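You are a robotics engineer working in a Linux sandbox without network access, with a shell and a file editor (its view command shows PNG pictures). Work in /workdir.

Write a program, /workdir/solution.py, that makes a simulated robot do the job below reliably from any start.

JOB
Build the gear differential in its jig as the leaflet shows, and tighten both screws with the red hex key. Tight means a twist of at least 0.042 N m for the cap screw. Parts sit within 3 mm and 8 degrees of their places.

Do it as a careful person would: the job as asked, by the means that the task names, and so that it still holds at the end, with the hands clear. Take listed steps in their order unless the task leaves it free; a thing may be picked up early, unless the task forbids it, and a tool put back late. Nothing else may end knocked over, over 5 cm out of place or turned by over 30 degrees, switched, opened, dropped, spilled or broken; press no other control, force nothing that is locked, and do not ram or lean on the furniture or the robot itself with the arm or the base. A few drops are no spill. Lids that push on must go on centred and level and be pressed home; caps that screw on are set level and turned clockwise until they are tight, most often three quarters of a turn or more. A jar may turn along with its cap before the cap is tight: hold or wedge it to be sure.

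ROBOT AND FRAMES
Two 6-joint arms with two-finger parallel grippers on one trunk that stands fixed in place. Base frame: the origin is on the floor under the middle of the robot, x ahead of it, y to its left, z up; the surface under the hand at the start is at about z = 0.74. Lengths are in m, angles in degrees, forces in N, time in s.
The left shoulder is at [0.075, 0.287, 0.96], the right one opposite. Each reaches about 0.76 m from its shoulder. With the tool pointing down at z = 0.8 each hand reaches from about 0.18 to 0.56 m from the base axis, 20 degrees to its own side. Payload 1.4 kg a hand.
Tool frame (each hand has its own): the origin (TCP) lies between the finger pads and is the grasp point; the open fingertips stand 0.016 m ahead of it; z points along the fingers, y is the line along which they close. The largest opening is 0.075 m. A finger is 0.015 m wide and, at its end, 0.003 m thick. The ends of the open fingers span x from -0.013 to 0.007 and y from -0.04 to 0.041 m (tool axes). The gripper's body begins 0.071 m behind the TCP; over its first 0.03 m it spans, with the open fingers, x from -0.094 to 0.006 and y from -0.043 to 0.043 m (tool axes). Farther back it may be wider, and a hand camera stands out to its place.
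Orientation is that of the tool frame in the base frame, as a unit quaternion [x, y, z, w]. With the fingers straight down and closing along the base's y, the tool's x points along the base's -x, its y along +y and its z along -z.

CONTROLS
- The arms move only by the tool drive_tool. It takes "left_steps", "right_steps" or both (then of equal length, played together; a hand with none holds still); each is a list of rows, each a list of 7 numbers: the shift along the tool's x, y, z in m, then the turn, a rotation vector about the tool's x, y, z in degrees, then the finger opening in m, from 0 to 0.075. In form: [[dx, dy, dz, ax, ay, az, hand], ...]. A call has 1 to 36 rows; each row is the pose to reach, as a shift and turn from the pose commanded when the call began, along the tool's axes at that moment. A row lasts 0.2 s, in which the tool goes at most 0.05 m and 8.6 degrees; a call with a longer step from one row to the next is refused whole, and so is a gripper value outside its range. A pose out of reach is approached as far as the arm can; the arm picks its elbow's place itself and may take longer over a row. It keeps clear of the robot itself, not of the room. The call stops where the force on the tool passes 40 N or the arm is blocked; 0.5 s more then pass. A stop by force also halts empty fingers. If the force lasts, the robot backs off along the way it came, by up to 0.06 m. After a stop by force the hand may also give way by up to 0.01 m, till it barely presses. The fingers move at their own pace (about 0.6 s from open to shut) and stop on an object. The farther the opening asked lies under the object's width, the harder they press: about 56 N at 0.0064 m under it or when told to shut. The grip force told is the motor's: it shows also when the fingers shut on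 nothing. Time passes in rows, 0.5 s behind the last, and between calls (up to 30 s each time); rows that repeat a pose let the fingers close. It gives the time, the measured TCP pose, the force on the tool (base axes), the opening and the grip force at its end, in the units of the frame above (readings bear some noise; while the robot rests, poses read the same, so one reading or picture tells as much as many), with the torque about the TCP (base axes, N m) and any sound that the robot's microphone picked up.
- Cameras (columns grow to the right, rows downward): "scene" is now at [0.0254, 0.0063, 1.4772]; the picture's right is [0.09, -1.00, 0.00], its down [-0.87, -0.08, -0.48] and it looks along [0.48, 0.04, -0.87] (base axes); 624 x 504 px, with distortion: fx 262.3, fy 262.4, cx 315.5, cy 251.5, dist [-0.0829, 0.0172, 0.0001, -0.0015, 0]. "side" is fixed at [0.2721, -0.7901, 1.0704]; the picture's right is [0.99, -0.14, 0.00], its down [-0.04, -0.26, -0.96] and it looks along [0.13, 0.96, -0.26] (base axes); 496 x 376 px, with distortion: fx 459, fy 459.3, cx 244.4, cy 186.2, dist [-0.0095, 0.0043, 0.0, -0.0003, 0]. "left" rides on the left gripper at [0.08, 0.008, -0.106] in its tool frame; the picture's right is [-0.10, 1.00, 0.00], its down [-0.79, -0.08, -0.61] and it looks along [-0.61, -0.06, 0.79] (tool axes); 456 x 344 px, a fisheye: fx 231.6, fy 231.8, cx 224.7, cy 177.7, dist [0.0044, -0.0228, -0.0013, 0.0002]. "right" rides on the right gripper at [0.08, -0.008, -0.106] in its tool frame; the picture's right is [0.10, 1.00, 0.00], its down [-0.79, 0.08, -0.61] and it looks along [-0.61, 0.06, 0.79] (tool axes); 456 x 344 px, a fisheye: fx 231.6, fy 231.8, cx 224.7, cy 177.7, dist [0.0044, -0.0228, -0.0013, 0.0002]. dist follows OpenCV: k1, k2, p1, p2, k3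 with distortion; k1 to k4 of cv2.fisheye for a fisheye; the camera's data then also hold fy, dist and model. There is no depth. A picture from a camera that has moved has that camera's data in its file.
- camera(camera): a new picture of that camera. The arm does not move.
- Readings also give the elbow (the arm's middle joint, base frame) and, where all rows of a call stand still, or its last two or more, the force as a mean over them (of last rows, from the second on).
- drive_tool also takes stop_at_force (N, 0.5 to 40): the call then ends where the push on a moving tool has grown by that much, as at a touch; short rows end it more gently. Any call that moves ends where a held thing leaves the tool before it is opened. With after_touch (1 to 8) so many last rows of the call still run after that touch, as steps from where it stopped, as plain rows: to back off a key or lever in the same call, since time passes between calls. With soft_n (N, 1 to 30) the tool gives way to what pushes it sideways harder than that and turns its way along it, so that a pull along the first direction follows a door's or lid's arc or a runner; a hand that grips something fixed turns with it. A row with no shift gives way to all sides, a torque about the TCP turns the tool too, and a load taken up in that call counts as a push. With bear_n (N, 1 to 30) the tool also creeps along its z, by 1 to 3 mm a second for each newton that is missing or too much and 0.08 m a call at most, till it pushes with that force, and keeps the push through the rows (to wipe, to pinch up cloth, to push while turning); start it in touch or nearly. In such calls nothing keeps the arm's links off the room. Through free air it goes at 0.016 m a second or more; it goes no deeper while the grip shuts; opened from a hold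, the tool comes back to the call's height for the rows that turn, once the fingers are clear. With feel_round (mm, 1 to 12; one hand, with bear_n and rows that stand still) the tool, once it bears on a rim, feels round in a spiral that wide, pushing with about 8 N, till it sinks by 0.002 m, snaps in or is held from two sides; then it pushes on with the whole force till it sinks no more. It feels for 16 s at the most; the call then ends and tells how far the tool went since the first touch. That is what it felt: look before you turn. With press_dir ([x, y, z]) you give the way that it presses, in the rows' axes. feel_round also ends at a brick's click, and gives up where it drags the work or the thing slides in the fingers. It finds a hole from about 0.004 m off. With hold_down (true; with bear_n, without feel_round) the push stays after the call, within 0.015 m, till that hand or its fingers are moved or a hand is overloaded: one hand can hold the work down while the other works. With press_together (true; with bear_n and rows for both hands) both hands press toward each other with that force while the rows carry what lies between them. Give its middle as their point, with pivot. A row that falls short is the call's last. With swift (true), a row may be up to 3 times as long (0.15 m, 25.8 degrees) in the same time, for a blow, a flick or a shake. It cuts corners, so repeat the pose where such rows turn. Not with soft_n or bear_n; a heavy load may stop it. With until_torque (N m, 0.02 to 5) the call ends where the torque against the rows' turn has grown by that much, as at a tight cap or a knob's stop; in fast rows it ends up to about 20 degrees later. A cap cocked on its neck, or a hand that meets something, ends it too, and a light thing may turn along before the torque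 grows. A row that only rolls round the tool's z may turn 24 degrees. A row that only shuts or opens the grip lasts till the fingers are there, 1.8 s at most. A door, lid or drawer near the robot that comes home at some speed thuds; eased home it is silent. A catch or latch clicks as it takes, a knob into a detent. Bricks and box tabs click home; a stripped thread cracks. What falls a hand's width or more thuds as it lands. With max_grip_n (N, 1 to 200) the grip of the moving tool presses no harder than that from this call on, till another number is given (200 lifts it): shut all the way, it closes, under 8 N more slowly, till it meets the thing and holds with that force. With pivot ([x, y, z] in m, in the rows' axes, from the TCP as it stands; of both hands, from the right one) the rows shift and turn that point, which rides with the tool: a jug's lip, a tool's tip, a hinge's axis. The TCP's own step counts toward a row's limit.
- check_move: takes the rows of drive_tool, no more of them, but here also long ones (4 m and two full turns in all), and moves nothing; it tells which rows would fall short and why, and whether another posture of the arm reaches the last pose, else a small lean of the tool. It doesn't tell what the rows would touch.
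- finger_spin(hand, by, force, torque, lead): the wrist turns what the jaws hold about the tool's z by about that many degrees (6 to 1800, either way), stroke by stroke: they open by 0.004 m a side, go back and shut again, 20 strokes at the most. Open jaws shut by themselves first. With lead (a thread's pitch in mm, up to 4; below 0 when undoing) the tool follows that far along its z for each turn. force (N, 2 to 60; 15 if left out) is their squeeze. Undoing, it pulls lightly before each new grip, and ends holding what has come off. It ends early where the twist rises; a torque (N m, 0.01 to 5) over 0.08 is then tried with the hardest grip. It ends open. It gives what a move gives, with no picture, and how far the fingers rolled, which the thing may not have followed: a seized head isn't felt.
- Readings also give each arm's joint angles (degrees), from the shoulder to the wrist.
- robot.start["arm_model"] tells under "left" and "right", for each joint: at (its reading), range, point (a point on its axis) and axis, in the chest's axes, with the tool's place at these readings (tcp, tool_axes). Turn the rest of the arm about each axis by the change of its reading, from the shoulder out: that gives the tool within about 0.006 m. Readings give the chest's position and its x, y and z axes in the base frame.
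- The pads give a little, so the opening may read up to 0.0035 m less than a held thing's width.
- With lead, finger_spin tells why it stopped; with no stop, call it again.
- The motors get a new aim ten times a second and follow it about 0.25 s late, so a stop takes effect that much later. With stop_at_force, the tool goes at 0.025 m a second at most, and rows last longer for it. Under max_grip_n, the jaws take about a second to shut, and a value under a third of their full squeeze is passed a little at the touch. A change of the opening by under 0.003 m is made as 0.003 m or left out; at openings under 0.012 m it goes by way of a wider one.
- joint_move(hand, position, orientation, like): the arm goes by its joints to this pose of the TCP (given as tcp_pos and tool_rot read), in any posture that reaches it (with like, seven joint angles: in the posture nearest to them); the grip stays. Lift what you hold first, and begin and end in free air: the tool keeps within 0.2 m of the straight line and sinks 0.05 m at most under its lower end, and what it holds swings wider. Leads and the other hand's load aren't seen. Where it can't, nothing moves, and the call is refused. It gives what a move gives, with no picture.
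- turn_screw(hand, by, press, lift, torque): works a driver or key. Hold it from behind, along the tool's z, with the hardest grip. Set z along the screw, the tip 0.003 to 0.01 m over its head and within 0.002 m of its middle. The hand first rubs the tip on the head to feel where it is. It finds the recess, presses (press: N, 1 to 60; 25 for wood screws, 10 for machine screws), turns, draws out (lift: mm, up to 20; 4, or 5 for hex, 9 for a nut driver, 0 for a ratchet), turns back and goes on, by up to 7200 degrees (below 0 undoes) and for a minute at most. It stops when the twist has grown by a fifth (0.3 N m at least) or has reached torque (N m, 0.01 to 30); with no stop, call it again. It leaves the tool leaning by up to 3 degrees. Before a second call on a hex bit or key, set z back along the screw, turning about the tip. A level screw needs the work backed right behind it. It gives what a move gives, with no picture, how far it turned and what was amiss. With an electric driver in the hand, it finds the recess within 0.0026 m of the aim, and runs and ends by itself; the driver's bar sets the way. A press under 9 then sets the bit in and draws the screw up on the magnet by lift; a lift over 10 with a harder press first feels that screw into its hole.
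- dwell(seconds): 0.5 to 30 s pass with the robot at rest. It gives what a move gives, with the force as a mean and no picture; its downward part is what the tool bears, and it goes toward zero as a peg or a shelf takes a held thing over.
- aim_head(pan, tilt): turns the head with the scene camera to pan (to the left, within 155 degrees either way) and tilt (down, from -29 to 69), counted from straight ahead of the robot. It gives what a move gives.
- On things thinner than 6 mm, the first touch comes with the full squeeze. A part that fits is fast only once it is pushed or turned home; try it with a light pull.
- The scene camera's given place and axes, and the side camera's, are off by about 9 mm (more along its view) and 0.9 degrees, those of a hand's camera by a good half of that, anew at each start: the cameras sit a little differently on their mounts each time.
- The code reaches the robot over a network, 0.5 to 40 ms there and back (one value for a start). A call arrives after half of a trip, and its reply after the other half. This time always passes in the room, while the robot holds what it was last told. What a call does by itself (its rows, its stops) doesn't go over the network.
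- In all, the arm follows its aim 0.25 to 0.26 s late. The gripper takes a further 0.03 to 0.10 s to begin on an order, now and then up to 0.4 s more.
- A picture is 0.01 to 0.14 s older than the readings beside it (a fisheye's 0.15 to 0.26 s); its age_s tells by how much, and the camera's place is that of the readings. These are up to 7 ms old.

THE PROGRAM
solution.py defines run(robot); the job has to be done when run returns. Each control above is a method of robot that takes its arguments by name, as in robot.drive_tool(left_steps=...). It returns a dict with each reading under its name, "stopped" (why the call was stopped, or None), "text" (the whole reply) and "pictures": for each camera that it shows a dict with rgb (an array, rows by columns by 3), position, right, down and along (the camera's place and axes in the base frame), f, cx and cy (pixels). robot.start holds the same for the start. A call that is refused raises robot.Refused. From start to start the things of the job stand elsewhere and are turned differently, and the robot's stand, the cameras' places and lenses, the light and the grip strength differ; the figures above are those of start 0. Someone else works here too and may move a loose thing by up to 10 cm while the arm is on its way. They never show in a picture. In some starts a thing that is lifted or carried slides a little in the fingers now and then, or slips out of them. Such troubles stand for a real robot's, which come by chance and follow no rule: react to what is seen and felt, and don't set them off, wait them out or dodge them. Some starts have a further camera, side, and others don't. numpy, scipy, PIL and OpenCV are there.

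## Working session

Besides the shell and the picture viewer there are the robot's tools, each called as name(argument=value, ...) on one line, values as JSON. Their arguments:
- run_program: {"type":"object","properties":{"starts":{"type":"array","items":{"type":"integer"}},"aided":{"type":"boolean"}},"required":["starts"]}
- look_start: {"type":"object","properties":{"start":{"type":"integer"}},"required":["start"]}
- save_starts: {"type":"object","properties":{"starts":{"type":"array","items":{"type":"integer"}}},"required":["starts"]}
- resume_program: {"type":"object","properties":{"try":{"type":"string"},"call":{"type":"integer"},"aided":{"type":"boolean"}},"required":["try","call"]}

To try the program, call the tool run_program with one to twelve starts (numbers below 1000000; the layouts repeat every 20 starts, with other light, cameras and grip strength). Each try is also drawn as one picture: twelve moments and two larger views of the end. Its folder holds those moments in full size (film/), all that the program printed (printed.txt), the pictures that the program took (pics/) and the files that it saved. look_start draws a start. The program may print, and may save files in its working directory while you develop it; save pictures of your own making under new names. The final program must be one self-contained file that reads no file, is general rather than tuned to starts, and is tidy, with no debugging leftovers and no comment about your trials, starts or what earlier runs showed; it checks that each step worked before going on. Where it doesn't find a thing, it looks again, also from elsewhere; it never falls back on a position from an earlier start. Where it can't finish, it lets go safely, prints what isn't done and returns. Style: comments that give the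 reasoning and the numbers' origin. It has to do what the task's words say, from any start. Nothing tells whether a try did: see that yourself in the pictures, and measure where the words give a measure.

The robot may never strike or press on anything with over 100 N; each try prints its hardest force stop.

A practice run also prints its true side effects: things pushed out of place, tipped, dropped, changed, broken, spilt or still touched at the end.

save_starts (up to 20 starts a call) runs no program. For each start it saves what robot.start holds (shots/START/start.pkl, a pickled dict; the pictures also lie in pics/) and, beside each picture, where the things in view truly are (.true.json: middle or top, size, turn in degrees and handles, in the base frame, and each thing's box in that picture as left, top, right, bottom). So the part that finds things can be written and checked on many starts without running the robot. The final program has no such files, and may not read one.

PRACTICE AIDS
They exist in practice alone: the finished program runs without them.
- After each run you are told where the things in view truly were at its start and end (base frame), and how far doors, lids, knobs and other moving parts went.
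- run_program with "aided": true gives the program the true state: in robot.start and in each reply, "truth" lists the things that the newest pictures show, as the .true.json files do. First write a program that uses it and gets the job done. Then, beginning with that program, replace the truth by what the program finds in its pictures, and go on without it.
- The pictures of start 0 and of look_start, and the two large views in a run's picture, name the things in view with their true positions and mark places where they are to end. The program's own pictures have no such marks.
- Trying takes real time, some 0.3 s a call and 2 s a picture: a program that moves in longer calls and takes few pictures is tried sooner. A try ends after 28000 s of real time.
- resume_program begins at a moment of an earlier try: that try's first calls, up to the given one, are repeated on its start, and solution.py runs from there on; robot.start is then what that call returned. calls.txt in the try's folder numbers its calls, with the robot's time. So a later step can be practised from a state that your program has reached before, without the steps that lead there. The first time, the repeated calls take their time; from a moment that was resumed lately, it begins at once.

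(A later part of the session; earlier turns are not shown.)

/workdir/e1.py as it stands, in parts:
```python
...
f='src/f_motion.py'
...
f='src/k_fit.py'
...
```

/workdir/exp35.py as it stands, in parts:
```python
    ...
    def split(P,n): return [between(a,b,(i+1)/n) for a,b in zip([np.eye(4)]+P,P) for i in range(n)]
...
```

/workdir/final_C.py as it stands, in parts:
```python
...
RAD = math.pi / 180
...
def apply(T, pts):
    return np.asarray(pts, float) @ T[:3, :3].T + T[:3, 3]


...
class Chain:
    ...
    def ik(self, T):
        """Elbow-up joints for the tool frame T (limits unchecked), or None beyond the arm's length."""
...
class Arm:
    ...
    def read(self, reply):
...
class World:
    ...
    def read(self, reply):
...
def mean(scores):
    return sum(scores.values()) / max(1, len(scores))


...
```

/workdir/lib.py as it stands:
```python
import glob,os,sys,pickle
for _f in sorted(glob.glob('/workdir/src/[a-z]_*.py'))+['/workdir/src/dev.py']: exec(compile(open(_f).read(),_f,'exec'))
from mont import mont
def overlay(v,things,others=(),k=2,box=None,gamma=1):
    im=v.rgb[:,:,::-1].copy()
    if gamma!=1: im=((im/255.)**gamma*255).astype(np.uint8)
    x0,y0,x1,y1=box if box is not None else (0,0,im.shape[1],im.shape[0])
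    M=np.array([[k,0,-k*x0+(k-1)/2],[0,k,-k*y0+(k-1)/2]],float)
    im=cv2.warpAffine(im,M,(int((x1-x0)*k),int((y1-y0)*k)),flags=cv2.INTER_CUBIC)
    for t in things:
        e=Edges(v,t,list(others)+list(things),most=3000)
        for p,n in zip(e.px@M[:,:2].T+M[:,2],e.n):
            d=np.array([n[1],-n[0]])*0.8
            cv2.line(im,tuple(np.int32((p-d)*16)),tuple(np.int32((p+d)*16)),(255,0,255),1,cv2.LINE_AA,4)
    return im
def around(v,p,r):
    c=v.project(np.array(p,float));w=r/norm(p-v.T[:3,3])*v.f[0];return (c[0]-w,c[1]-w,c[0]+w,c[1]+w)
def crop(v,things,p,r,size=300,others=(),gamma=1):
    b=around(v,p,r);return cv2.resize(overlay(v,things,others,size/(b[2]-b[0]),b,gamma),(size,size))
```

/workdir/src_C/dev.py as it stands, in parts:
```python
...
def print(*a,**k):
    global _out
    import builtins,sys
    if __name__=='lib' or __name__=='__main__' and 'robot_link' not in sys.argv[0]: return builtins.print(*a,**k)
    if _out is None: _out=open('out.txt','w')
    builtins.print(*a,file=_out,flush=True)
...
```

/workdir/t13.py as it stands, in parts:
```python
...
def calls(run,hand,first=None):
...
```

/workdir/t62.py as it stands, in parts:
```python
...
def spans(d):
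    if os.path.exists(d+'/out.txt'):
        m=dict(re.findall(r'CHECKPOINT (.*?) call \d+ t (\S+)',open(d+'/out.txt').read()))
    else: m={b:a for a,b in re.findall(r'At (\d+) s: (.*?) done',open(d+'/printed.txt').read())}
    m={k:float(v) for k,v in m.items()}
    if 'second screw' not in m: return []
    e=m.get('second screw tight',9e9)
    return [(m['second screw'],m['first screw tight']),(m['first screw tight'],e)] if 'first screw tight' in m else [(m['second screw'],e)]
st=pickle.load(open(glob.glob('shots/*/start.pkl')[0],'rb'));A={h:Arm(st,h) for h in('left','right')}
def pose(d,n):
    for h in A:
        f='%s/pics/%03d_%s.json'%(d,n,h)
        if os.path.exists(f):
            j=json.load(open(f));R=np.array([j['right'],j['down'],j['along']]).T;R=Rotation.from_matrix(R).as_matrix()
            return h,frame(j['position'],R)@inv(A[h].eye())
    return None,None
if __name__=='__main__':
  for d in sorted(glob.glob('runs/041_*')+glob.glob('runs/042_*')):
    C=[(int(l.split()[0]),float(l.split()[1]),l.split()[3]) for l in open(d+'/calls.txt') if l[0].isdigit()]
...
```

```bash
cd /workdir && ls runs/042_start226/pics | sort -n | sed -n 700,712p; head -12 runs/042_start226/calls.txt; ls runs/042_start226/pics | sort -n | head -8; for s in 204 206 209; do grep -E "CHECKPOINT second screw|^plan key|^strokes|^sweep" runs/041_start$s/out.txt | cut -c1-200; done; python3 t53.py 041
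```

```text
1530_left.png
1533_left.json
1533_left.png
1541_left.json
1541_left.png
1544_left.json
1544_left.png
1548_left.json
1548_left.png
1551_left.json
1551_left.png
1556_left.json
1556_left.png
1 0.8 s joint_move
2 3.5 s drive_tool
3 4.2 s joint_move
4 6.2 s drive_tool
5 7.5 s aim_head
6 8.6 s dwell
7 8.6 s camera
8 20.0 s drive_tool
9 20.0 s camera
10 22.9 s drive_tool
11 23.0 s camera
12 25.9 s drive_tool
000_left.json
000_left.png
000_right.json
000_right.png
000_scene.json
000_scene.png
000_side.json
000_side.png
=== CHECKPOINT second screw call 486 t 862.7 real 1278 cpu 138 MB 316
strokes [120. 120. 120. 120.  60. 120.] [np.float64(10.0)] True
plan key right 10.0 [11. 57. 62. 62. 48. 81.] [11. 56. 60. 65. 48. 81.] 0.045 bend 48 46 lean 50 [ 0. -0. -4.] to [ 550. -290.  758.] tilt 0
sweep second screw right [269. 149.]
sweep second screw right [266. 146.]
=== CHECKPOINT second screw tight call 882 t 1445.2 real 2449 cpu 162 MB 316
=== CHECKPOINT second screw call 480 t 821.0 real 1278 cpu 130 MB 316
strokes [120. 120. 120. 120. 120. 120.] [np.float64(9.7), np.float64(9.5)] True
plan key left 9.49 [-39.  61.  63.   2.  33.  24.] [-39.  60.  62.   4.  33.  24.] 0.045 bend 49 49 lean 60 [ 0. -0. -4.] to [ 513. -147.  758.] tilt 0
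sweep second screw left [212.  92.]
sweep second screw left [214.  94.]
=== CHECKPOINT second screw tight call 965 t 1534.0 real 2614 cpu 158 MB 316
=== CHECKPOINT second screw call 508 t 849.1 real 1305 cpu 119 MB 313
strokes [120. 120. 120. 120. 120. 120.] [np.float64(8.7), np.float64(9.3)] False
plan key left 8.72 [-35.  67.  51.  14.  40.  31.] [-35.  66.  51.  16.  40.  31.] 0.029 bend 38 37 lean 60 [ 0.  0. -4.] to [ 539. -159.  758.] tilt 0
sweep second screw left [214.  94.]
=== CHECKPOINT second screw tight call 922 t 1468.5 real 2481 cpu 139 MB 313
202 r5 n 15 hit 0.87 badhover 0.00 z 0.0 hit 0.00 | land miss [-0.8  0.3] [0.8 0.2] entry [-0.  -0.1] rdz -0.6
204 r50 n 28 hit 0.68 badhover 0.04 z 3.5 hit 0.00 | land miss [ 0.1 -0. ] [0.4 0.9] entry [-0.1  0.1] rdz -1.0
206 l60 n 33 hit 0.61 badhover 0.12 z 3.1 hit 0.75 | land miss [-0.  0.] [0.3 0.4] entry [0.1 0. ] rdz -1.1
207 r10 n 15 hit 0.87 badhover 0.00 z 0.0 hit 0.00 | land miss [-0.3 -0.2] [0.2 0.6] entry [0.1 0. ] rdz -0.8
209 l60 n 27 hit 0.70 badhover 0.15 z 2.7 hit 0.50 | land miss [-0.2 -0.3] [0.7 0.9] entry [0.1 0.1] rdz -0.3
211 r10 n 15 hit 0.87 badhover 0.20 z 4.0 hit 0.67 | land miss [-0.1 -0.2] [0. 0.] entry [0.2 0.1] rdz -0.2
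212 r10 n 22 hit 0.59 badhover 0.09 z 2.8 hit 1.00 | land miss [-0.2  0. ] [0.6 0.9] entry [-0.2  0.1] rdz -0.7
213 r10 n 19 hit 0.68 badhover 0.11 z 2.2 hit 0.50 | land miss [-0.2  0.1] [0.2 0.5] entry [ 0. -0.] rdz -0.6
215 r5 n 19 hit 0.68 badhover 0.00 z 0.0 hit 0.00 | land miss [-0.4 -0.4] [0.7 0.6] entry [ 0. -0.] rdz -1.4
216 r20 n 25 hit 0.52 badhover 0.96 z -0.1 hit 0.54 | land miss [1.8 1.1] [0. 0.] entry [-0.1  0.1] rdz -1.8
217 r10 n 25 hit 0.36 badhover 0.72 z 1.2 hit 0.17 | land miss [-2.1 -2.1] [0. 0.] entry [-0.1 -0.1] rdz -1.5
219 r20 n 15 hit 0.87 badhover 0.07 z 3.8 hit 1.00 | land miss [ 0.1 -0.7] [0.6 0.5] entry [-0.2 -0.1] rdz -1.0
```

```bash
cd /workdir && cat > t63.py <<'E'
from t62 import *
d='runs/'+sys.argv[1];a,b=float(sys.argv[2]),float(sys.argv[3])
C=[(int(l.split()[0]),float(l.split()[1]),l.split()[3]) for l in open(d+'/calls.txt') if l[0].isdigit()]
pend=[];last=0
for n,t,k in C:
    if a<t<=b:
        if k=='camera':
            h,T=pose(d,n)
            if T is not None:
                q=A[h].chain.ik(T);print(n,'%.0f'%t,h[0],' '.join(pend).ljust(40),(T[:3,3]*1e3).round(1),(q/RAD).round(1))
            else: print(n,'nopic')
            pend=[]
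        else: pend.append('%.1f'%(t-last))
    last=t
E
python3 t63.py 042_start226 1700 1950 | cut -c1-170; ls runs/042_start226/pics | sort -n | sed -n 9,16p
```

```text
1120 nopic
1128 nopic
1131 nopic
1139 nopic
1142 nopic
1149 nopic
1152 nopic
1162 nopic
1165 nopic
1172 1763 l 1.6 1.1 1.1 1.1 1.2 1.3                  [461.9  97.2 914.4] [-37.8  12.8 131.6 -26.7 -34.7 -14.1]
1175 nopic
1182 nopic
1185 nopic
1189 nopic
1192 nopic
1195 nopic
1198 1795 l 2.5 2.6                                  [462.3 100.8 910.6] [-42.1  20.  117.3  -3.1 -55.3 -36.3]
1200 nopic
1201 1800 l                                          [462.9  97.3 916.1] [-35.4  11.2 133.8 -29.5 -27.  -10.2]
1204 nopic
1206 nopic
1207 nopic
1210 nopic
1218 nopic
1221 nopic
1227 nopic
1230 nopic
1240 nopic
1248 nopic
1258 1878 l 1.6 1.6 1.2 1.5 1.1 1.1 1.1 1.2 1.3      [463.9  94.  915.8] [-27.5   9.5 136.9 -33.5  -0.9   1.3]
1261 1882 l 2.0 1.3                                  [463.9  93.8 915.9] [-27.5   9.5 136.9 -33.5  -0.9   1.3]
1266 1887 r 1.7 1.1 1.1 1.3                          [496.2 -82.4 881.8] [ 19.2  51.2  55.   62.1 -16.7  19.8]
1269 nopic
1279 1901 l 1.3 1.5 1.1 1.1 1.1 1.1 1.2 1.1 1.3      [460.8  99.9 912.9] [-44.2  25.8 106.6  16.  -65.2 -54.3]
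1287 nopic
1293 nopic
1301 1937 l 1.9 1.7 1.7 1.9 0.9 2.0 4.7              [461.  100.7 910.7] [-44.2  26.4 106.5  15.8 -65.6 -53.7]
1305 nopic
008_scene.json
008_scene.png
011_left.json
011_left.png
013_left.json
013_left.png
016_left.json
016_left.png
```

```bash
cd /workdir && python3 - <<'E'
s=open('t62.py').read()
s=s.replace("def pose(d,n):\n","""_M={}
def pose(d,n):
    if d not in _M:
        cams=[int(l.split()[0]) for l in open(d+'/calls.txt') if l[0].isdigit() and l.split()[3]=='camera']
        fs=sorted({int(f.split('_')[0]) for f in os.listdir(d+'/pics')}-{0})
        if len(cams)!=len(fs): print('count',d,len(cams),len(fs))
        _M[d]=dict(zip(cams,fs))
    n=_M[d].get(n,99999)
""")
open('t62.py','w').write(s)
E
python3 t62.py; python3 t63.py 042_start226 1700 1990 | cut -c1-170
```

```text
041_start202 r   436 s feels  17 inch 3.7 maxed 0.00 q [ 44.  27.  89.  65.  -6. -86.  75.   6.]
041_start204 r   582 s feels  28 inch 3.9 maxed 0.07 q [ 18.  44.  69.  47. -47. -59.  56.  50.]
041_start206 l   713 s feels  33 inch 4.5 maxed 0.24 q [-43.  27. 101.  27. -59. -60.  87.  63.]
041_start207 r   400 s feels  17 inch 2.4 maxed 0.00 q [ 46.  36.  74.  71. -13. -88.  61.  13.]
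041_start209 l   619 s feels  26 inch 5.1 maxed 0.31 q [-41.  30.  97.  33. -58. -59.  84.  60.]
041_start211 r   436 s feels  16 inch 3.5 maxed 0.06 q [ 41.  31.  83.  70. -12. -89.  70.  12.]
041_start212 r   553 s feels  24 inch 3.8 maxed 0.08 q [ 30.  34.  79.  72. -12. -88.  65.  12.]
041_start213 r   521 s feels  20 inch 5.1 maxed 0.30 q [ 42.  29.  85.  68.  -9. -89.  71.  10.]
041_start215 r   462 s feels  19 inch 2.9 maxed 0.05 q [ 44.  26.  90.  63.  -8. -84.  76.   8.]
041_start216 r   823 s feels  27 inch 7.7 maxed 0.96 q [ 48.  39.  69.  69. -23. -89.  56.  23.]
041_start217 r   681 s feels  26 inch 6.9 maxed 0.77 q [ 47.  32.  81.  66. -11. -88.  67.  11.]
041_start219 r   440 s feels  15 inch 4.2 maxed 0.13 q [ 49.  42.  64.  72. -23. -97.  50.  23.]
042_start220 r   528 s feels  22 inch 4.4 maxed 0.27 q [ 52.  43.  63.  72. -11. -89.  49.  11.]
042_start220 r   421 s feels  18 inch 4.1 maxed 0.06 q [ 48.  35.  76.  67. -11. -88.  62.  11.]
042_start221 r   465 s feels  20 inch 3.1 maxed 0.00 q [ 50.  43.  62.  75. -13. -86.  48.  13.]
042_start221 r   338 s feels  14 inch 2.4 maxed 0.00 q [ 47.  34.  76.  70. -13. -88.  63.  13.]
042_start222 r   449 s feels  16 inch 2.9 maxed 0.00 q [ 49.  35.  76.  71.  -4. -84.  62.   4.]
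042_start222 r   435 s feels  17 inch 3.9 maxed 0.18 q [ 48.  29.  86.  67.   3. -80.  72.   4.]
042_start223 r   542 s feels  18 inch 4.6 maxed 0.17 q [ 47.  37.  73.  73.  -7. -86.  59.   7.]
042_start223 r   398 s feels  12 inch 3.6 maxed 0.25 q [ 44.  31.  83.  70.  -4. -86.  69.   6.]
042_start224 r  2482 s feels 151 inch 4.0 maxed 0.11 q [ 26.  39.  79.  26. -27. -29.  66.  45.]
042_start224 r   609 s feels  35 inch 3.9 maxed 0.06 q [ 18.  46.  65.  51. -48. -61.  51.  51.]
042_start225 r   449 s feels  18 inch 4.0 maxed 0.17 q [ 34.  44.  60.  74. -11. -89.  46.  11.]
042_start225 r   455 s feels  22 inch 3.8 maxed 0.00 q [ 29.  38.  70.  69. -11. -89.  57.  11.]
042_start226 l   707 s feels  41 inch 4.4 maxed 0.22 q [-39.  24. 108.  22. -63. -57.  94.  65.]
042_start226 l  2518 s feels 175 inch 4.3 maxed 0.14 q [-36.  17. 138. -46. -30.  -7. 125.  74.]
042_start227 r   672 s feels  28 inch 3.5 maxed 0.11 q [ 52.  44.  60.  77.  -8. -86.  47.   8.]
042_start227 r  1135 s feels  50 inch 5.2 maxed 0.48 q [ 49.  36.  74.  72.  -5. -83.  60.   5.]
042_start228 l  1814 s feels 117 inch 3.9 maxed 0.11 q [-35.  25. 102.  34. -53. -63.  88.  57.]
042_start228 l  1498 s feels 108 inch 3.9 maxed 0.14 q [-40.  21. 114.   1. -53. -38. 100.  66.]
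042_start229 l   835 s feels  43 inch 4.1 maxed 0.16 q [-36.  28. 100.  34. -57. -60.  86.  59.]
042_start229 l  2260 s feels 154 inch 3.9 maxed 0.07 q [-39.  20. 119.  -8. -44. -24. 106.  68.]
042_start230 r   805 s feels  44 inch 4.1 maxed 0.20 q [ 44.  49.  52.  69. -16. -57.  38.  19.]
042_start230 r   936 s feels  51 inch 3.5 maxed 0.04 q [ 43.  45.  58.  76. -11. -83.  44.  11.]
1120 1700 l 1.3                                      [461.1 100.  912.6] [-38.7  13.8 129.9 -23.6 -39.3 -17.6]
1128 1709 l 1.7 1.1 1.5 1.1 1.1 1.2 1.3              [463.  100.2 908.3] [-38.1  14.3 129.8 -23.7 -38.2 -18.6]
1131 1714 l 2.1 2.1                                  [459.7 101.3 918.1] [-42.9  19.3 117.4  -2.9 -57.5 -36.3]
1139 1723 l 1.6 1.1 1.5 1.1 1.6 1.1 1.3              [462.3 100.8 910.6] [-42.1  20.  117.3  -3.1 -55.3 -36.3]
1142 1727 l 2.1 2.3                                  [462.9  97.3 916.1] [-35.4  11.2 133.8 -29.5 -27.  -10.2]
1149 1735 l 1.6 1.1 1.5 1.2 1.1 1.3                  [463.   95.5 907.5] [-35.6  12.8 133.8 -30.3 -27.1 -10.3]
1152 1740 l 2.2 2.6                                  [460.9 101.  918.8] [-43.   20.2 115.5   0.1 -58.8 -38.9]
1162 1751 l 1.6 1.1 1.1 1.1 1.1 1.2 1.1 1.5 1.3      [460.6 101.6 911.3] [-43.   21.3 115.5   0.4 -59.1 -40.9]
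1165 1755 l 2.1 2.3                                  [461.7  97.2 913.6] [-37.   12.3 132.5 -27.6 -32.1 -13. ]
1172 1763 l 1.6 1.1 1.1 1.1 1.2 1.3                  [463.1  98.1 907.7] [-36.2  13.  132.4 -27.5 -30.3 -12.8]
1175 1768 l 2.3 2.7                                  [459.9 100.5 919.7] [-44.4  27.6 101.1  26.5 -66.5 -60.7]
1182 1776 l 1.6 1.5 1.2 1.1 1.1 1.3                  [459.1  99.7 913.7] [-44.7  28.6 101.   26.7 -67.  -61.8]
1185 1780 l 2.1 2.3                                  [460.7  98.2 915.7] [-41.   15.9 125.2 -16.7 -47.8 -24.5]
1189 1784 l 1.6 1.1 1.3                              [461.7  99.3 909.4] [-40.6  16.6 125.2 -16.7 -46.8 -24.1]
1192 1787 l 2.1 1.3                                  [460.2  99.2 915.9] [-40.   14.4 127.9 -20.5 -43.7 -20.5]
1195 1790 l 1.6 1.3                                  [461.4 101.  900.6] [-38.9  16.  127.8 -20.1 -40.9 -20.5]
1198 1795 l 2.5 2.6                                  [463.9  94.  915.8] [-27.5   9.5 136.9 -33.5  -0.9   1.3]
1200 1800 r 4.4                                      [479.3 -65.3 949.8] [29.5 48.8 41.1 76.9  7.4 26.6]
1201 1800 l                                          [463.9  93.8 915.9] [-27.5   9.5 136.9 -33.5  -0.9   1.3]
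1204 1808 l 4.3 3.2                                  [460.5  99.6 921.4] [-44.1  22.7 110.8   7.7 -63.4 -45.4]
1206 1812 r 4.1                                      [496.2 -82.4 881.8] [ 19.2  51.2  55.   62.1 -16.7  19.8]
1207 1812 l                                          [460.7  99.5 921.6] [-44.1  22.7 110.8   7.8 -63.4 -45.4]
1210 1818 l 4.1 1.4                                  [460.2  99.1 920.4] [-44.5  24.9 106.9  15.  -65.7 -51.7]
1218 1828 l 1.6 1.1 1.6 1.5 1.5 1.2 1.3              [460.8  99.9 912.9] [-44.2  25.8 106.6  16.  -65.2 -54.3]
1221 1831 l 2.0 1.3                                  [461.3  99.  919.5] [-44.4  25.3 106.4  15.5 -65.7 -52.5]
1227 1838 l 1.8 1.5 1.2 1.1 1.3                      [462.1 100.9 912.6] [-43.8  25.8 106.5  15.9 -64.4 -53.7]
1230 1841 l 2.0 1.4                                  [460.9  98.9 918.1] [-44.5  25.5 106.6  15.2 -65.8 -52. ]
1240 1852 l 1.6 1.1 1.1 1.2 1.1 1.1 1.1 1.1 1.4      [461.  100.7 910.7] [-44.2  26.4 106.5  15.8 -65.6 -53.7]
1248 1867 l 1.8 1.8 1.7 1.9 0.9 1.9 4.8              [460.6 100.6 919.1] [-44.4  23.7 110.4   8.3 -65.3 -47.2]
1258 1878 l 1.6 1.6 1.2 1.5 1.1 1.1 1.1 1.2 1.3      [461.1 101.3 912.5] [-44.1  24.5 110.3   8.6 -64.8 -49. ]
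1261 1882 l 2.0 1.3                                  [460.9 101.  918.6] [-44.4  23.8 110.5   7.9 -65.5 -47. ]
1266 1887 l 1.7 1.1 1.1 1.3                          [461.8 100.3 912.2] [-43.9  24.3 110.6   7.7 -63.8 -46.9]
1269 1890 l 2.1 1.3                                  [460.9  99.4 919.3] [-44.3  22.8 112.5   3.9 -64.2 -43.6]
1279 1901 l 1.3 1.5 1.1 1.1 1.1 1.1 1.2 1.1 1.3      [461.6 100.5 909.7] [-43.9  23.9 112.5   3.8 -63.2 -43.8]
1287 1916 l 2.0 1.7 1.7 1.7 0.9 1.9 4.8              [461.4  99.6 919.2] [-44.6  24.1 110.6   6.8 -66.1 -46.4]
1293 1923 l 1.2 1.6 1.5 1.1 1.3                      [459.1  99.6 910.4] [-45.1  25.6 110.6   7.3 -67.6 -48.5]
1301 1937 l 1.9 1.7 1.7 1.9 0.9 2.0 4.7              [459.9  99.8 918.4] [-44.7  22.8 114.1   0.2 -65.4 -42.1]
1305 1941 l 1.2 1.1 1.3                              [459.3 100.1 909.8] [-44.7  24.  114.1   0.5 -65.4 -43.5]
1313 1956 l 1.9 1.8 1.7 1.7 1.1 1.9 4.8              [458.7  99.7 916.8] [-45.   22.9 115.   -1.6 -66.1 -41.5]
1317 1960 l 1.6 1.1 1.3                              [459.5 100.1 909.5] [-44.7  23.8 115.2  -1.8 -65.3 -42. ]
1325 1974 l 1.9 1.7 1.7 1.8 0.9 1.9 4.7              [458.4  99.5 919.4] [-45.3  23.8 112.4   3.5 -67.8 -45.3]
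1335 1986 l 1.7 1.5 1.1 1.1 1.6 1.1 1.1 1.5 1.3      [459.5 100.3 909.9] [-45.1  25.2 112.5   3.  -67.8 -46.4]
```

```bash
cd /workdir && cat > t64.py <<'E'
from t62 import *
import matplotlib;matplotlib.use('Agg')
E
cat > t64.py <<'E'
from t62 import *
def feels(d,a,b):
    C=[(int(l.split()[0]),float(l.split()[1]),l.split()[3]) for l in open(d+'/calls.txt') if l[0].isdigit()]
    c=[x for x in C if a<x[1]<=b];cams=[i for i,x in enumerate(c) if x[2]=='camera'];F=[]
    for i,j,k in zip(cams,cams[1:],cams[2:]):
        dt=np.diff([x[1] for x in c[i:j]]);h,T=pose(d,c[j][0]);h0,T0=pose(d,c[i][0])
        if j-i>1 and dt.max()<1.95 and len(dt)<=9 and h==h0 and T[2,3]<T0[2,3]-.002: F.append((c[j][1],T,k-j-1,h))
        elif F and h!=F[0][3]: F.append((c[j][1],None,0,h))
    return F
for name,k in [a.split(':') for a in sys.argv[1:]]:
    d='runs/'+name;F=feels(d,*spans(d)[int(k)]);v=np.mean([T[:3,:3].T@[0,0,-.086] for _,T,_,_ in F if T is not None],0)
    P=np.array([apply(T,v) for _,T,_,_ in F if T is not None]);m=np.median(P,0);o=[]
    for t,T,n,h in F:
        if T is None:
            if o[-1][0]!='\n': o.append('\n%4.0f G'%t)
            continue
        p=(apply(T,v)-m)*1e3;o.append('%.0f°(%.0f,%.0f,%.1f)%s'%(math.atan2(T[1,1],T[0,1])/RAD%360,*p,'S%d'%n if n>3 else ''))
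    print(name,k,'strokes',sum(n>3 for _,_,n,_ in F));print(' '.join(o))
E
python3 t64.py 042_start226:1 042_start229:1 042_start224:0 042_start228:0 041_start206:0
```

```text
042_start226 1 strokes 9
124°(-16,-1,-0.0) 124°(-15,-1,-0.3) 124°(-13,-1,7.4) 125°(-14,2,7.3) 105°(-14,2,4.1) 124°(-13,1,7.0) 
1660 G 91°(-12,1,2.1) 88°(-13,4,2.0) 94°(-13,3,2.5) 111°(-14,2,4.8) 83°(-13,2,1.6) 114°(-13,2,5.2) 86°(-14,3,1.9) 125°(-13,1,7.5) 101°(-15,3,3.6) 96°(-17,6,-5.0) 
1800 G 122°(-11,0,6.7) 121°(-10,1,6.4) 122°(-11,2,4.4)S7 120°(-9,3,6.2) 119°(-10,3,5.9) 117°(-10,4,3.4)S7 120°(-9,4,4.0)S7 118°(-9,4,3.3)S7 117°(-9,4,3.0)S7 120°(-7,5,3.4)S7 116°(-9,5,5.3) 117°(-8,4,5.2) 118°(-8,6,5.3) 118°(-7,5,4.8) 117°(-8,6,5.4) 115°(-7,5,4.9) 122°(-9,6,6.6) 
2083 G 65°(-5,-4,-0.3) 65°(-10,2,-6.9) 66°(-6,0,-0.5) 50°(-6,-3,-0.9) 51°(-6,-4,-0.9) 68°(-5,1,-0.1) 48°(-5,-3,-0.9) 50°(-9,-1,-7.4) 
2191 G 87°(-4,0,1.0) 87°(-5,0,0.8) 79°(-4,0,0.5) 93°(-6,-0,1.6) 72°(-5,-2,0.2) 63°(-3,-2,-0.3) 92°(-6,1,1.4) 92°(-5,2,1.4) 61°(-3,-2,-0.6) 90°(-4,1,1.6) 
2330 G 50°(-2,-6,-0.8) 49°(-2,-5,-0.8) 75°(-4,-1,0.2) 49°(-3,-4,-1.2) 93°(-6,2,1.7) 91°(-9,4,-5.1) 70°(-2,-1,-0.2) 94°(-4,2,1.7) 
2443 G 50°(-3,-7,-0.9) 51°(-2,-4,-1.0) 53°(-2,-3,-0.7) 93°(-4,1,1.5) 
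2515 G 72°(-2,-2,0.0) 72°(-1,-0,-0.1) 55°(-2,-1,-0.9) 75°(-3,-2,0.3) 49°(-2,-5,-1.0) 77°(-2,0,0.4) 89°(-4,2,1.0) 57°(-2,-4,-0.8) 68°(-2,-2,-0.3) 90°(-3,1,1.2) 
2657 G 92°(-3,-1,1.4) 94°(-2,2,1.8) 52°(-1,-6,-0.7) 91°(-2,-0,1.1) 72°(-1,-1,-0.2) 49°(-2,-4,-0.9) 91°(-8,3,-5.1) 92°(-2,1,1.3) 
2769 G 53°(1,-6,-0.8) 53°(1,-5,-0.8) 52°(2,-5,-1.6) 94°(-1,1,1.8) 68°(1,-2,-2.9)S5 91°(-0,3,1.1) 90°(-0,2,0.9) 89°(0,1,0.8) 94°(-0,2,1.3) 82°(1,0,-2.1)S5 91°(2,3,0.7) 89°(1,0,0.6) 90°(1,2,0.6) 94°(1,2,0.9) 89°(1,1,0.6) 93°(2,2,0.8) 87°(2,1,0.5) 
2964 G 92°(1,0,0.9) 92°(1,2,0.7) 81°(1,-2,-0.2) 92°(1,2,0.6) 79°(2,-1,-0.2) 51°(3,-7,-1.5) 47°(2,-7,-1.5) 48°(3,-9,-1.6) 75°(3,-1,-0.8) 80°(3,-1,-0.3) 
3091 G 92°(2,-1,0.8) 92°(2,1,0.8) 57°(2,-7,-1.3) 92°(2,1,0.6) 70°(4,-3,-0.8) 93°(1,3,0.7) 52°(2,-9,-1.5) 91°(3,1,0.7) 74°(-5,2,-7.1) 
3204 G 95°(-0,0,-5.6) 86°(4,-2,0.0) 84°(5,-0,-0.3) 95°(3,2,0.7) 77°(4,-0,-0.6) 72°(5,-3,-0.6) 93°(3,3,0.3) 63°(6,-6,-1.8) 
3320 G 61°(6,-7,-1.1) 61°(6,-7,-2.2) 61°(7,-7,-2.0) 
3381 G 93°(0,1,-5.7) 77°(4,-4,-0.4) 75°(5,-2,-0.9) 95°(4,3,0.8) 58°(5,-7,-1.4) 78°(5,-0,-0.5) 95°(4,4,0.7) 55°(6,-7,-1.6) 
3489 G 54°(6,-10,-1.3) 54°(5,-8,-1.2) 94°(4,2,0.5) 63°(8,-6,-2.3) 68°(7,-5,-0.7) 55°(6,-7,-1.4) 77°(7,-1,-0.9) 74°(5,-2,-0.7) 94°(4,3,0.6) 74°(6,-2,-0.9) 
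3626 G 93°(5,1,0.8) 95°(5,3,0.7) 53°(5,-8,-1.6) 55°(5,-7,-1.3) 53°(6,-8,-1.2) 73°(8,-2,-0.9) 94°(5,3,0.5) 93°(6,2,0.4) 94°(5,2,0.6) 72°(7,-4,-0.4) 
3750 G 73°(8,-4,-0.6) 70°(7,-4,-1.1) 93°(5,1,0.4) 51°(6,-9,-1.3) 52°(7,-9,-1.5) 75°(7,-3,-0.7) 94°(6,3,0.7) 93°(7,1,0.6) 72°(7,-4,-1.0) 
3876 G 54°(6,-11,-1.3) 55°(8,-9,-1.2) 91°(7,1,0.3) 70°(10,-5,-1.9) 92°(6,2,0.7) 51°(9,-10,-1.2) 71°(7,-6,-1.0) 50°(8,-10,-1.4) 51°(6,-11,-1.3) 358°(48,-273,-30.1)S10 
4042 G
042_start229 1 strokes 26
123°(-13,0,4.4) 123°(-14,2,4.3) 101°(-11,1,-2.7) 100°(-12,-0,-0.8) 84°(-11,-2,-4.3)S6 121°(-12,2,1.5)S7 121°(-12,1,3.6) 121°(-12,1,3.9) 120°(-12,2,1.3)S7 121°(-12,1,3.6) 121°(-11,3,1.5)S7 121°(-10,2,3.5) 121°(-11,3,1.1)S7 121°(-10,3,1.1)S7 120°(-10,3,0.9)S7 121°(-9,3,1.3)S7 121°(-9,4,1.1)S7 121°(-9,3,3.2) 121°(-9,4,3.3) 121°(-9,4,1.3)S7 
2125 G 121°(-13,1,5.4) 121°(-13,2,5.6) 121°(-13,3,5.1) 121°(-13,2,5.3) 121°(-13,1,5.2) 120°(-14,1,5.3) 120°(-13,2,4.7) 117°(-13,1,4.3) 122°(-16,2,-0.2) 
2239 G 122°(-12,-0,-0.1) 121°(-10,-0,-0.8) 124°(-11,0,0.0) 123°(-13,0,0.3)S7 121°(-14,1,-0.3)S7 121°(-15,0,-0.3)S7 119°(-16,-0,-0.8)S7 121°(-21,-3,-9.8) 121°(-17,1,-0.3)S7 121°(-23,-1,-10.3) 121°(-18,1,-0.3)S4 
2469 G 101°(-4,2,1.3) 100°(-4,3,1.2) 99°(-5,1,1.0) 123°(-7,7,6.3) 101°(-5,2,1.3) 123°(-7,7,6.2) 97°(-8,3,-4.9) 123°(-7,6,5.9) 
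2581 G 84°(-2,-3,-1.2) 85°(-4,-1,-1.4) 104°(-4,2,1.7) 81°(-2,-3,-1.5) 122°(-6,6,6.0) 80°(-5,-0,-7.5) 101°(-3,0,1.1) 122°(-7,5,0.7) 
2683 G 124°(-3,7,4.2) 122°(-3,7,3.7) 101°(0,2,0.1) 123°(-2,8,4.0) 95°(0,1,-0.1) 101°(-1,1,1.0) 123°(-3,6,6.2) 83°(-0,-2,-1.5) 84°(-1,-4,-1.6) 107°(-1,2,2.2) 
2807 G 127°(-3,5,7.8) 126°(-3,7,7.9) 91°(0,-2,-0.6) 127°(-2,8,7.7) 109°(-1,4,3.1) 127°(-5,7,1.7) 127°(-4,9,8.0) 90°(-2,3,-6.4) 
2917 G 130°(0,8,8.3) 
2963 G 132°(-1,9,9.4) 131°(-1,11,9.6) 131°(-1,11,9.2) 91°(6,-2,-1.6)S8 129°(0,10,9.0) 129°(-0,10,9.4) 127°(1,8,8.5) 129°(-1,11,9.2) 125°(1,8,7.6) 127°(-0,10,8.5) 125°(1,9,7.8) 
3108 G 127°(1,9,2.4) 128°(2,10,8.3) 127°(1,10,8.3) 121°(3,10,3.8) 121°(2,8,6.2) 78°(7,-7,-1.9) 78°(6,-5,-2.1) 116°(3,7,5.1) 
3211 G 80°(9,-7,-2.7) 81°(8,-5,-1.6) 96°(7,-0,0.3) 59°(6,-15,-5.1)S4 92°(8,-4,0.2) 92°(8,-4,-0.0) 93°(9,-3,-0.0) 95°(8,-2,0.5) 91°(9,-4,-0.4) 95°(8,-4,0.3) 84°(9,-7,-1.3) 
3352 G 96°(10,-4,0.5) 95°(9,-2,0.5) 98°(9,-3,0.9) 82°(9,-8,-1.3) 97°(9,-1,0.8) 78°(9,-9,-2.0) 50°(4,-20,-2.1) 51°(4,-20,-2.2) 53°(5,-19,-2.5) 53°(5,-20,-2.4) 
3495 G 52°(9,-22,-2.3) 52°(7,-19,-3.3) 78°(10,-9,-2.0) 92°(9,-3,-0.1) 92°(9,-3,-0.0) 65°(9,-14,-2.5) 54°(6,-18,-2.3) 75°(8,-10,-2.1) 78°(9,-10,-1.5) 92°(11,-4,-0.2) 
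3623 G 51°(8,-24,-1.9) 52°(6,-20,-2.1) 53°(8,-21,-2.3) 63°(9,-16,-2.7) 52°(6,-20,-2.3) 50°(7,-20,-3.4) 68°(10,-13,-2.7) 91°(11,-10,-6.0) 
3725 G 92°(14,-7,0.5) 92°(13,-2,-2.7)S5 92°(16,-1,-0.3) 92°(13,-3,-2.6)S5 93°(14,-2,-3.0)S5 90°(16,-3,-0.4) 91°(17,-2,-0.6) 90°(16,-4,-0.7) 91°(17,-3,-0.4) 91°(17,-3,-0.3) 88°(15,-5,-3.4)S5 88°(16,-4,-3.2)S5 90°(17,-3,-3.4)S5 91°(18,-2,-1.0)S4 
3924 G 75°(17,-13,-2.6) 77°(10,-5,-7.9) 75°(11,-8,-8.0) 75°(13,-11,-2.8) 95°(13,-2,-0.1) 74°(15,-11,-3.0) 
4000 G 10°(64,-270,-28.9)S8
042_start224 0 strokes 52
23°(26,-300,-64.1) 
1061 G 186°(-3,9,8.8)S4 187°(-3,11,10.6)S4 188°(-4,10,9.5)S4 187°(-1,11,11.4)S4 
1155 G 189°(-1,9,10.9) 186°(-0,7,10.7) 166°(0,0,-4.6) 
1209 G 166°(1,4,-0.7) 165°(1,3,-1.4) 187°(-6,8,5.8)S4 165°(2,2,-1.8) 
1281 G 187°(-6,13,5.8) 187°(-6,8,5.6) 
1341 G 158°(2,-1,-1.2) 156°(1,-6,-1.3) 157°(1,-7,-1.4) 148°(2,-8,-2.7) 142°(1,-9,-3.2) 117°(2,-15,-4.6) 156°(2,-7,-1.2) 137°(3,-10,-3.9) 
1453 G 156°(-0,-4,-1.1) 156°(1,-7,-1.5) 118°(3,-14,-4.3) 136°(2,-10,-3.9) 155°(0,-7,-1.3) 158°(-0,-4,-1.3) 131°(1,-10,-4.3) 113°(2,-14,-4.4) 137°(2,-10,-4.0) 156°(2,-5,-1.4) 
1580 G 174°(-2,1,1.3) 173°(-2,-0,3.0) 174°(-1,0,3.3) 173°(-4,-1,2.9) 
1646 G 155°(-2,-1,-1.5) 
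1682 G 188°(-3,9,8.5)S4 188°(1,10,3.7) 
1751 G 172°(-6,5,2.9) 174°(-3,2,1.2) 175°(1,4,5.0) 173°(-1,2,4.7) 176°(-1,2,5.7) 175°(-0,1,5.0) 
1853 G 186°(-0,6,9.4) 163°(4,0,1.8) 160°(1,-2,-4.6) 186°(0,7,9.0)S4 168°(1,4,3.0) 187°(-1,7,8.9)S4 
1979 G 150°(3,-1,-4.0) 152°(2,-2,3.3) 155°(1,-3,3.6) 153°(0,-4,3.1) 138°(3,-8,1.1) 112°(2,-13,-2.4)S4 156°(-0,-2,0.5)S5 151°(-0,-3,-0.0)S5 153°(-0,-2,0.0)S5 153°(-0,-2,-0.0)S5 155°(0,-2,2.3) 155°(-0,-1,0.2)S5 153°(2,-3,1.9) 152°(1,-2,-0.5)S5 152°(0,-1,-0.7)S5 153°(1,-2,-0.9)S5 152°(0,-0,-0.7)S5 152°(1,-1,-0.7)S5 152°(0,-0,-1.0)S5 152°(1,-0,-1.1)S5 152°(1,-1,-1.3)S5 150°(1,-0,-1.5)S5 154°(1,1,-1.0)S5 151°(1,0,-1.4)S5 154°(1,1,-1.4)S5 153°(1,2,-1.4)S5 153°(2,1,-1.7)S5 155°(1,2,-1.8)S5 149°(3,1,-2.5)S5 154°(2,2,-1.9)S5 154°(2,3,-2.0)S5 152°(2,2,-2.7)S5 155°(2,3,-2.1)S5 153°(3,2,-1.6) 152°(3,4,-1.1) 150°(3,2,-1.6) 155°(1,4,0.5) 157°(1,5,-0.4) 145°(5,0,-2.6) 155°(2,4,-0.7) 
2548 G 167°(-3,6,1.2) 168°(-2,6,4.8) 167°(-6,7,1.5)S7 
2607 G 137°(-2,-2,-3.5) 135°(1,-3,-0.2) 137°(-2,-4,-3.5)S5 153°(-2,-1,2.3) 152°(-4,-1,-1.8)S5 150°(-4,-1,-1.8)S5 153°(-4,-2,-1.5)S5 155°(-5,-1,-1.5)S5 151°(-4,-3,-1.4)S5 153°(-5,-5,-1.5)S5 155°(-7,-4,-1.3)S5 150°(-6,-6,-1.6)S5 152°(-8,-6,-1.1)S5 154°(-8,-7,-1.0)S5 
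2840 G 160°(-3,7,-0.7) 159°(-3,6,-1.3) 162°(-3,7,-0.8) 161°(-0,5,2.9) 158°(-3,6,-1.2)S6 
2939 G 135°(-0,-3,-2.4) 137°(-2,-4,-2.4) 135°(2,-3,1.1) 135°(-1,-5,-2.2)S5 155°(-4,-6,0.4)S5 157°(-4,-6,0.7)S6 
3054 G 159°(-2,3,4.0) 157°(-2,-0,3.8) 157°(-1,1,3.9) 156°(-1,1,3.7) 156°(-1,0,3.5) 156°(0,-1,3.8) 155°(-0,-1,3.2) 160°(-1,2,4.2) 152°(-0,-1,3.7) 162°(-1,2,5.7) 
3169 G 152°(1,1,3.7) 149°(2,-3,3.3) 150°(1,-1,3.4) 163°(-1,1,5.7) 148°(1,-3,3.2) 163°(-1,2,5.7) 147°(1,-2,2.7) 162°(-2,1,5.2) 131°(3,-6,1.3) 162°(-1,1,5.2) 
3306 G 184°(-3,11,11.4) 183°(-4,8,11.1) 185°(-3,10,12.4) 147°(3,1,2.8) 171°(-1,6,7.5) 145°(2,-2,2.1) 171°(-2,7,7.5) 187°(-4,9,12.3)S4 151°(3,0,3.1) 172°(-4,5,4.7) 
3446 G 168°(1,10,6.5) 169°(0,10,4.4)S4
042_start228 0 strokes 19
357°(34,-290,-54.0) 356°(30,-305,-76.4) 
 794 G 131°(3,3,-2.2) 130°(2,2,-3.9)S8 129°(3,1,-1.9) 129°(3,2,-1.6) 129°(2,2,-1.7) 129°(2,2,-1.6) 123°(3,2,-2.8) 122°(3,1,-2.6) 131°(2,2,-1.9) 
 929 G 118°(4,3,-3.2) 119°(3,1,-2.9) 130°(2,2,-1.3) 130°(2,3,-1.2) 116°(4,2,-3.1) 84°(5,-6,-6.1) 113°(5,1,-3.5) 131°(3,3,-1.1) 112°(4,0,-3.7) 
1051 G 131°(4,6,-1.3) 131°(3,5,-1.1) 88°(8,-5,-5.3) 114°(6,0,-3.4) 131°(3,5,-1.0) 130°(2,5,-1.0) 98°(7,-4,-5.2) 131°(3,3,-1.0) 111°(7,1,-3.3) 131°(3,5,-1.2) 
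1176 G 95°(9,-2,-4.7) 95°(9,-2,-4.9) 
1222 G 88°(3,-3,-3.6) 88°(2,-5,-3.6) 112°(1,-1,-1.8) 87°(2,-4,-3.5) 116°(2,0,-1.6) 131°(-1,1,0.3) 94°(1,-3,-3.5) 
1312 G 131°(2,4,0.7) 130°(1,3,0.5) 101°(3,-2,-3.0) 131°(-0,2,0.5) 112°(3,-0,-1.7) 90°(4,-4,-3.4) 
1394 G 133°(-2,3,2.0) 132°(-3,0,1.9) 111°(-2,-2,-0.2) 91°(-1,-4,-2.2) 132°(-2,-0,1.7) 91°(-2,-6,-1.9) 109°(-1,-2,-0.5) 132°(-2,1,1.8) 113°(-2,-1,-0.4) 90°(-1,-5,-1.8) 
1530 G 133°(-1,2,2.0) 132°(-2,1,1.8) 105°(1,-3,-0.9) 132°(-3,1,1.8) 91°(0,-5,-1.8) 122°(-1,-1,0.7) 119°(-0,-2,0.2) 112°(-5,-1,-8.2) 
1639 G 98°(2,-2,-1.1) 101°(1,-4,-2.0) 102°(0,-3,-0.7) 130°(-1,0,-0.3)S7 131°(-0,0,2.3) 127°(-0,-0,-0.8)S7 
1746 G 127°(-2,1,2.2) 127°(-2,-3,2.0) 128°(-3,-1,1.8) 128°(-2,-1,1.8) 129°(-3,-3,2.4) 124°(-2,-1,1.8) 126°(-2,-4,2.0) 126°(-3,-1,2.1) 124°(-2,-2,1.8) 128°(-3,-2,2.0) 
1879 G 131°(-0,-0,0.3) 132°(-1,-2,2.2) 132°(-1,1,0.3)S7 130°(0,1,-0.1)S7 130°(1,1,-0.0)S7 
1986 G 130°(-1,-0,2.9) 130°(-3,-1,2.7) 130°(-2,-1,2.7) 130°(-3,-1,2.5) 130°(-3,-2,2.8) 126°(-2,-0,2.6) 125°(-3,-2,1.9) 132°(-1,-2,3.0) 132°(-5,-3,-3.7) 
2115 G 133°(-1,1,0.8) 132°(-1,1,0.5) 132°(-1,1,0.6) 131°(-2,-0,3.1) 132°(-0,2,0.6)S7 129°(1,-0,4.0) 129°(-2,4,-2.0) 130°(-0,1,3.8) 130°(0,2,4.0) 130°(0,2,3.7) 
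2249 G 131°(-0,-0,3.9) 131°(-3,-2,3.8) 131°(-2,-1,1.3) 122°(-2,-2,0.5)S7 128°(-2,-0,0.8)S7 130°(-2,-0,1.5)S7 130°(-1,1,1.0)S7 130°(-1,1,0.6)S7 130°(-1,1,0.8)S7 130°(0,2,0.5)S7 130°(0,2,0.5)S7 130°(1,2,0.4)S7 130°(1,2,0.9)S7 130°(2,3,0.8)S7 130°(2,3,0.0)S8
041_start206 0 strokes 20
13°(53,-243,-56.1) 13°(53,-254,-73.5) 
 884 G 125°(-5,-4,2.7) 124°(-5,-2,1.6) 101°(-5,-0,-1.6) 83°(-4,-1,-4.5)S6 123°(-4,-2,-0.1)S7 123°(-4,-2,0.0)S7 123°(-3,-1,-0.2)S7 123°(-3,-1,-0.3)S7 123°(-3,-1,2.2) 122°(-3,-0,0.1)S7 122°(-2,-1,-0.1)S7 122°(-2,-1,-0.0)S7 122°(-2,-0,-0.0)S7 122°(-2,-1,-0.1)S7 123°(-1,1,0.3)S7 123°(-1,1,-0.1)S7 123°(0,1,-0.1)S7 123°(0,2,-0.2)S7 122°(0,1,0.1)S7 123°(1,2,-0.1)S7 123°(1,1,0.5)S7 122°(2,2,0.0)S7 122°(2,3,0.5)S10 123°(2,2,1.5) 120°(3,2,1.1) 116°(3,2,0.0) 124°(2,2,1.9) 125°(2,2,1.8) 
1463 G 114°(3,0,0.8) 114°(3,1,-0.3) 128°(3,3,0.4)S5
```

```bash
cd /workdir && python3 - <<'E'
import cv2,os,numpy as np
d='runs/042_start231/pics/';fs=sorted([f for f in os.listdir(d) if f.endswith('png') and 'scene' not in f and 'side' not in f],key=lambda f:int(f.split('_')[0]))
fs=fs[-22:];sel=[fs[i] for i in (0,3,5,7,9,12,15,18,21)];print(sel)
ims=[cv2.imread(d+f)[:270] for f in sel]
cv2.imwrite('view/a.png',np.vstack([np.hstack(ims[i:i+3]) for i in (0,3,6)]))
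E
```

```text
['701_right.png', '708_right.png', '712_right.png', '716_right.png', '720_right.png', '729_right.png', '737_right.png', '744_right.png', '751_right.png']
```

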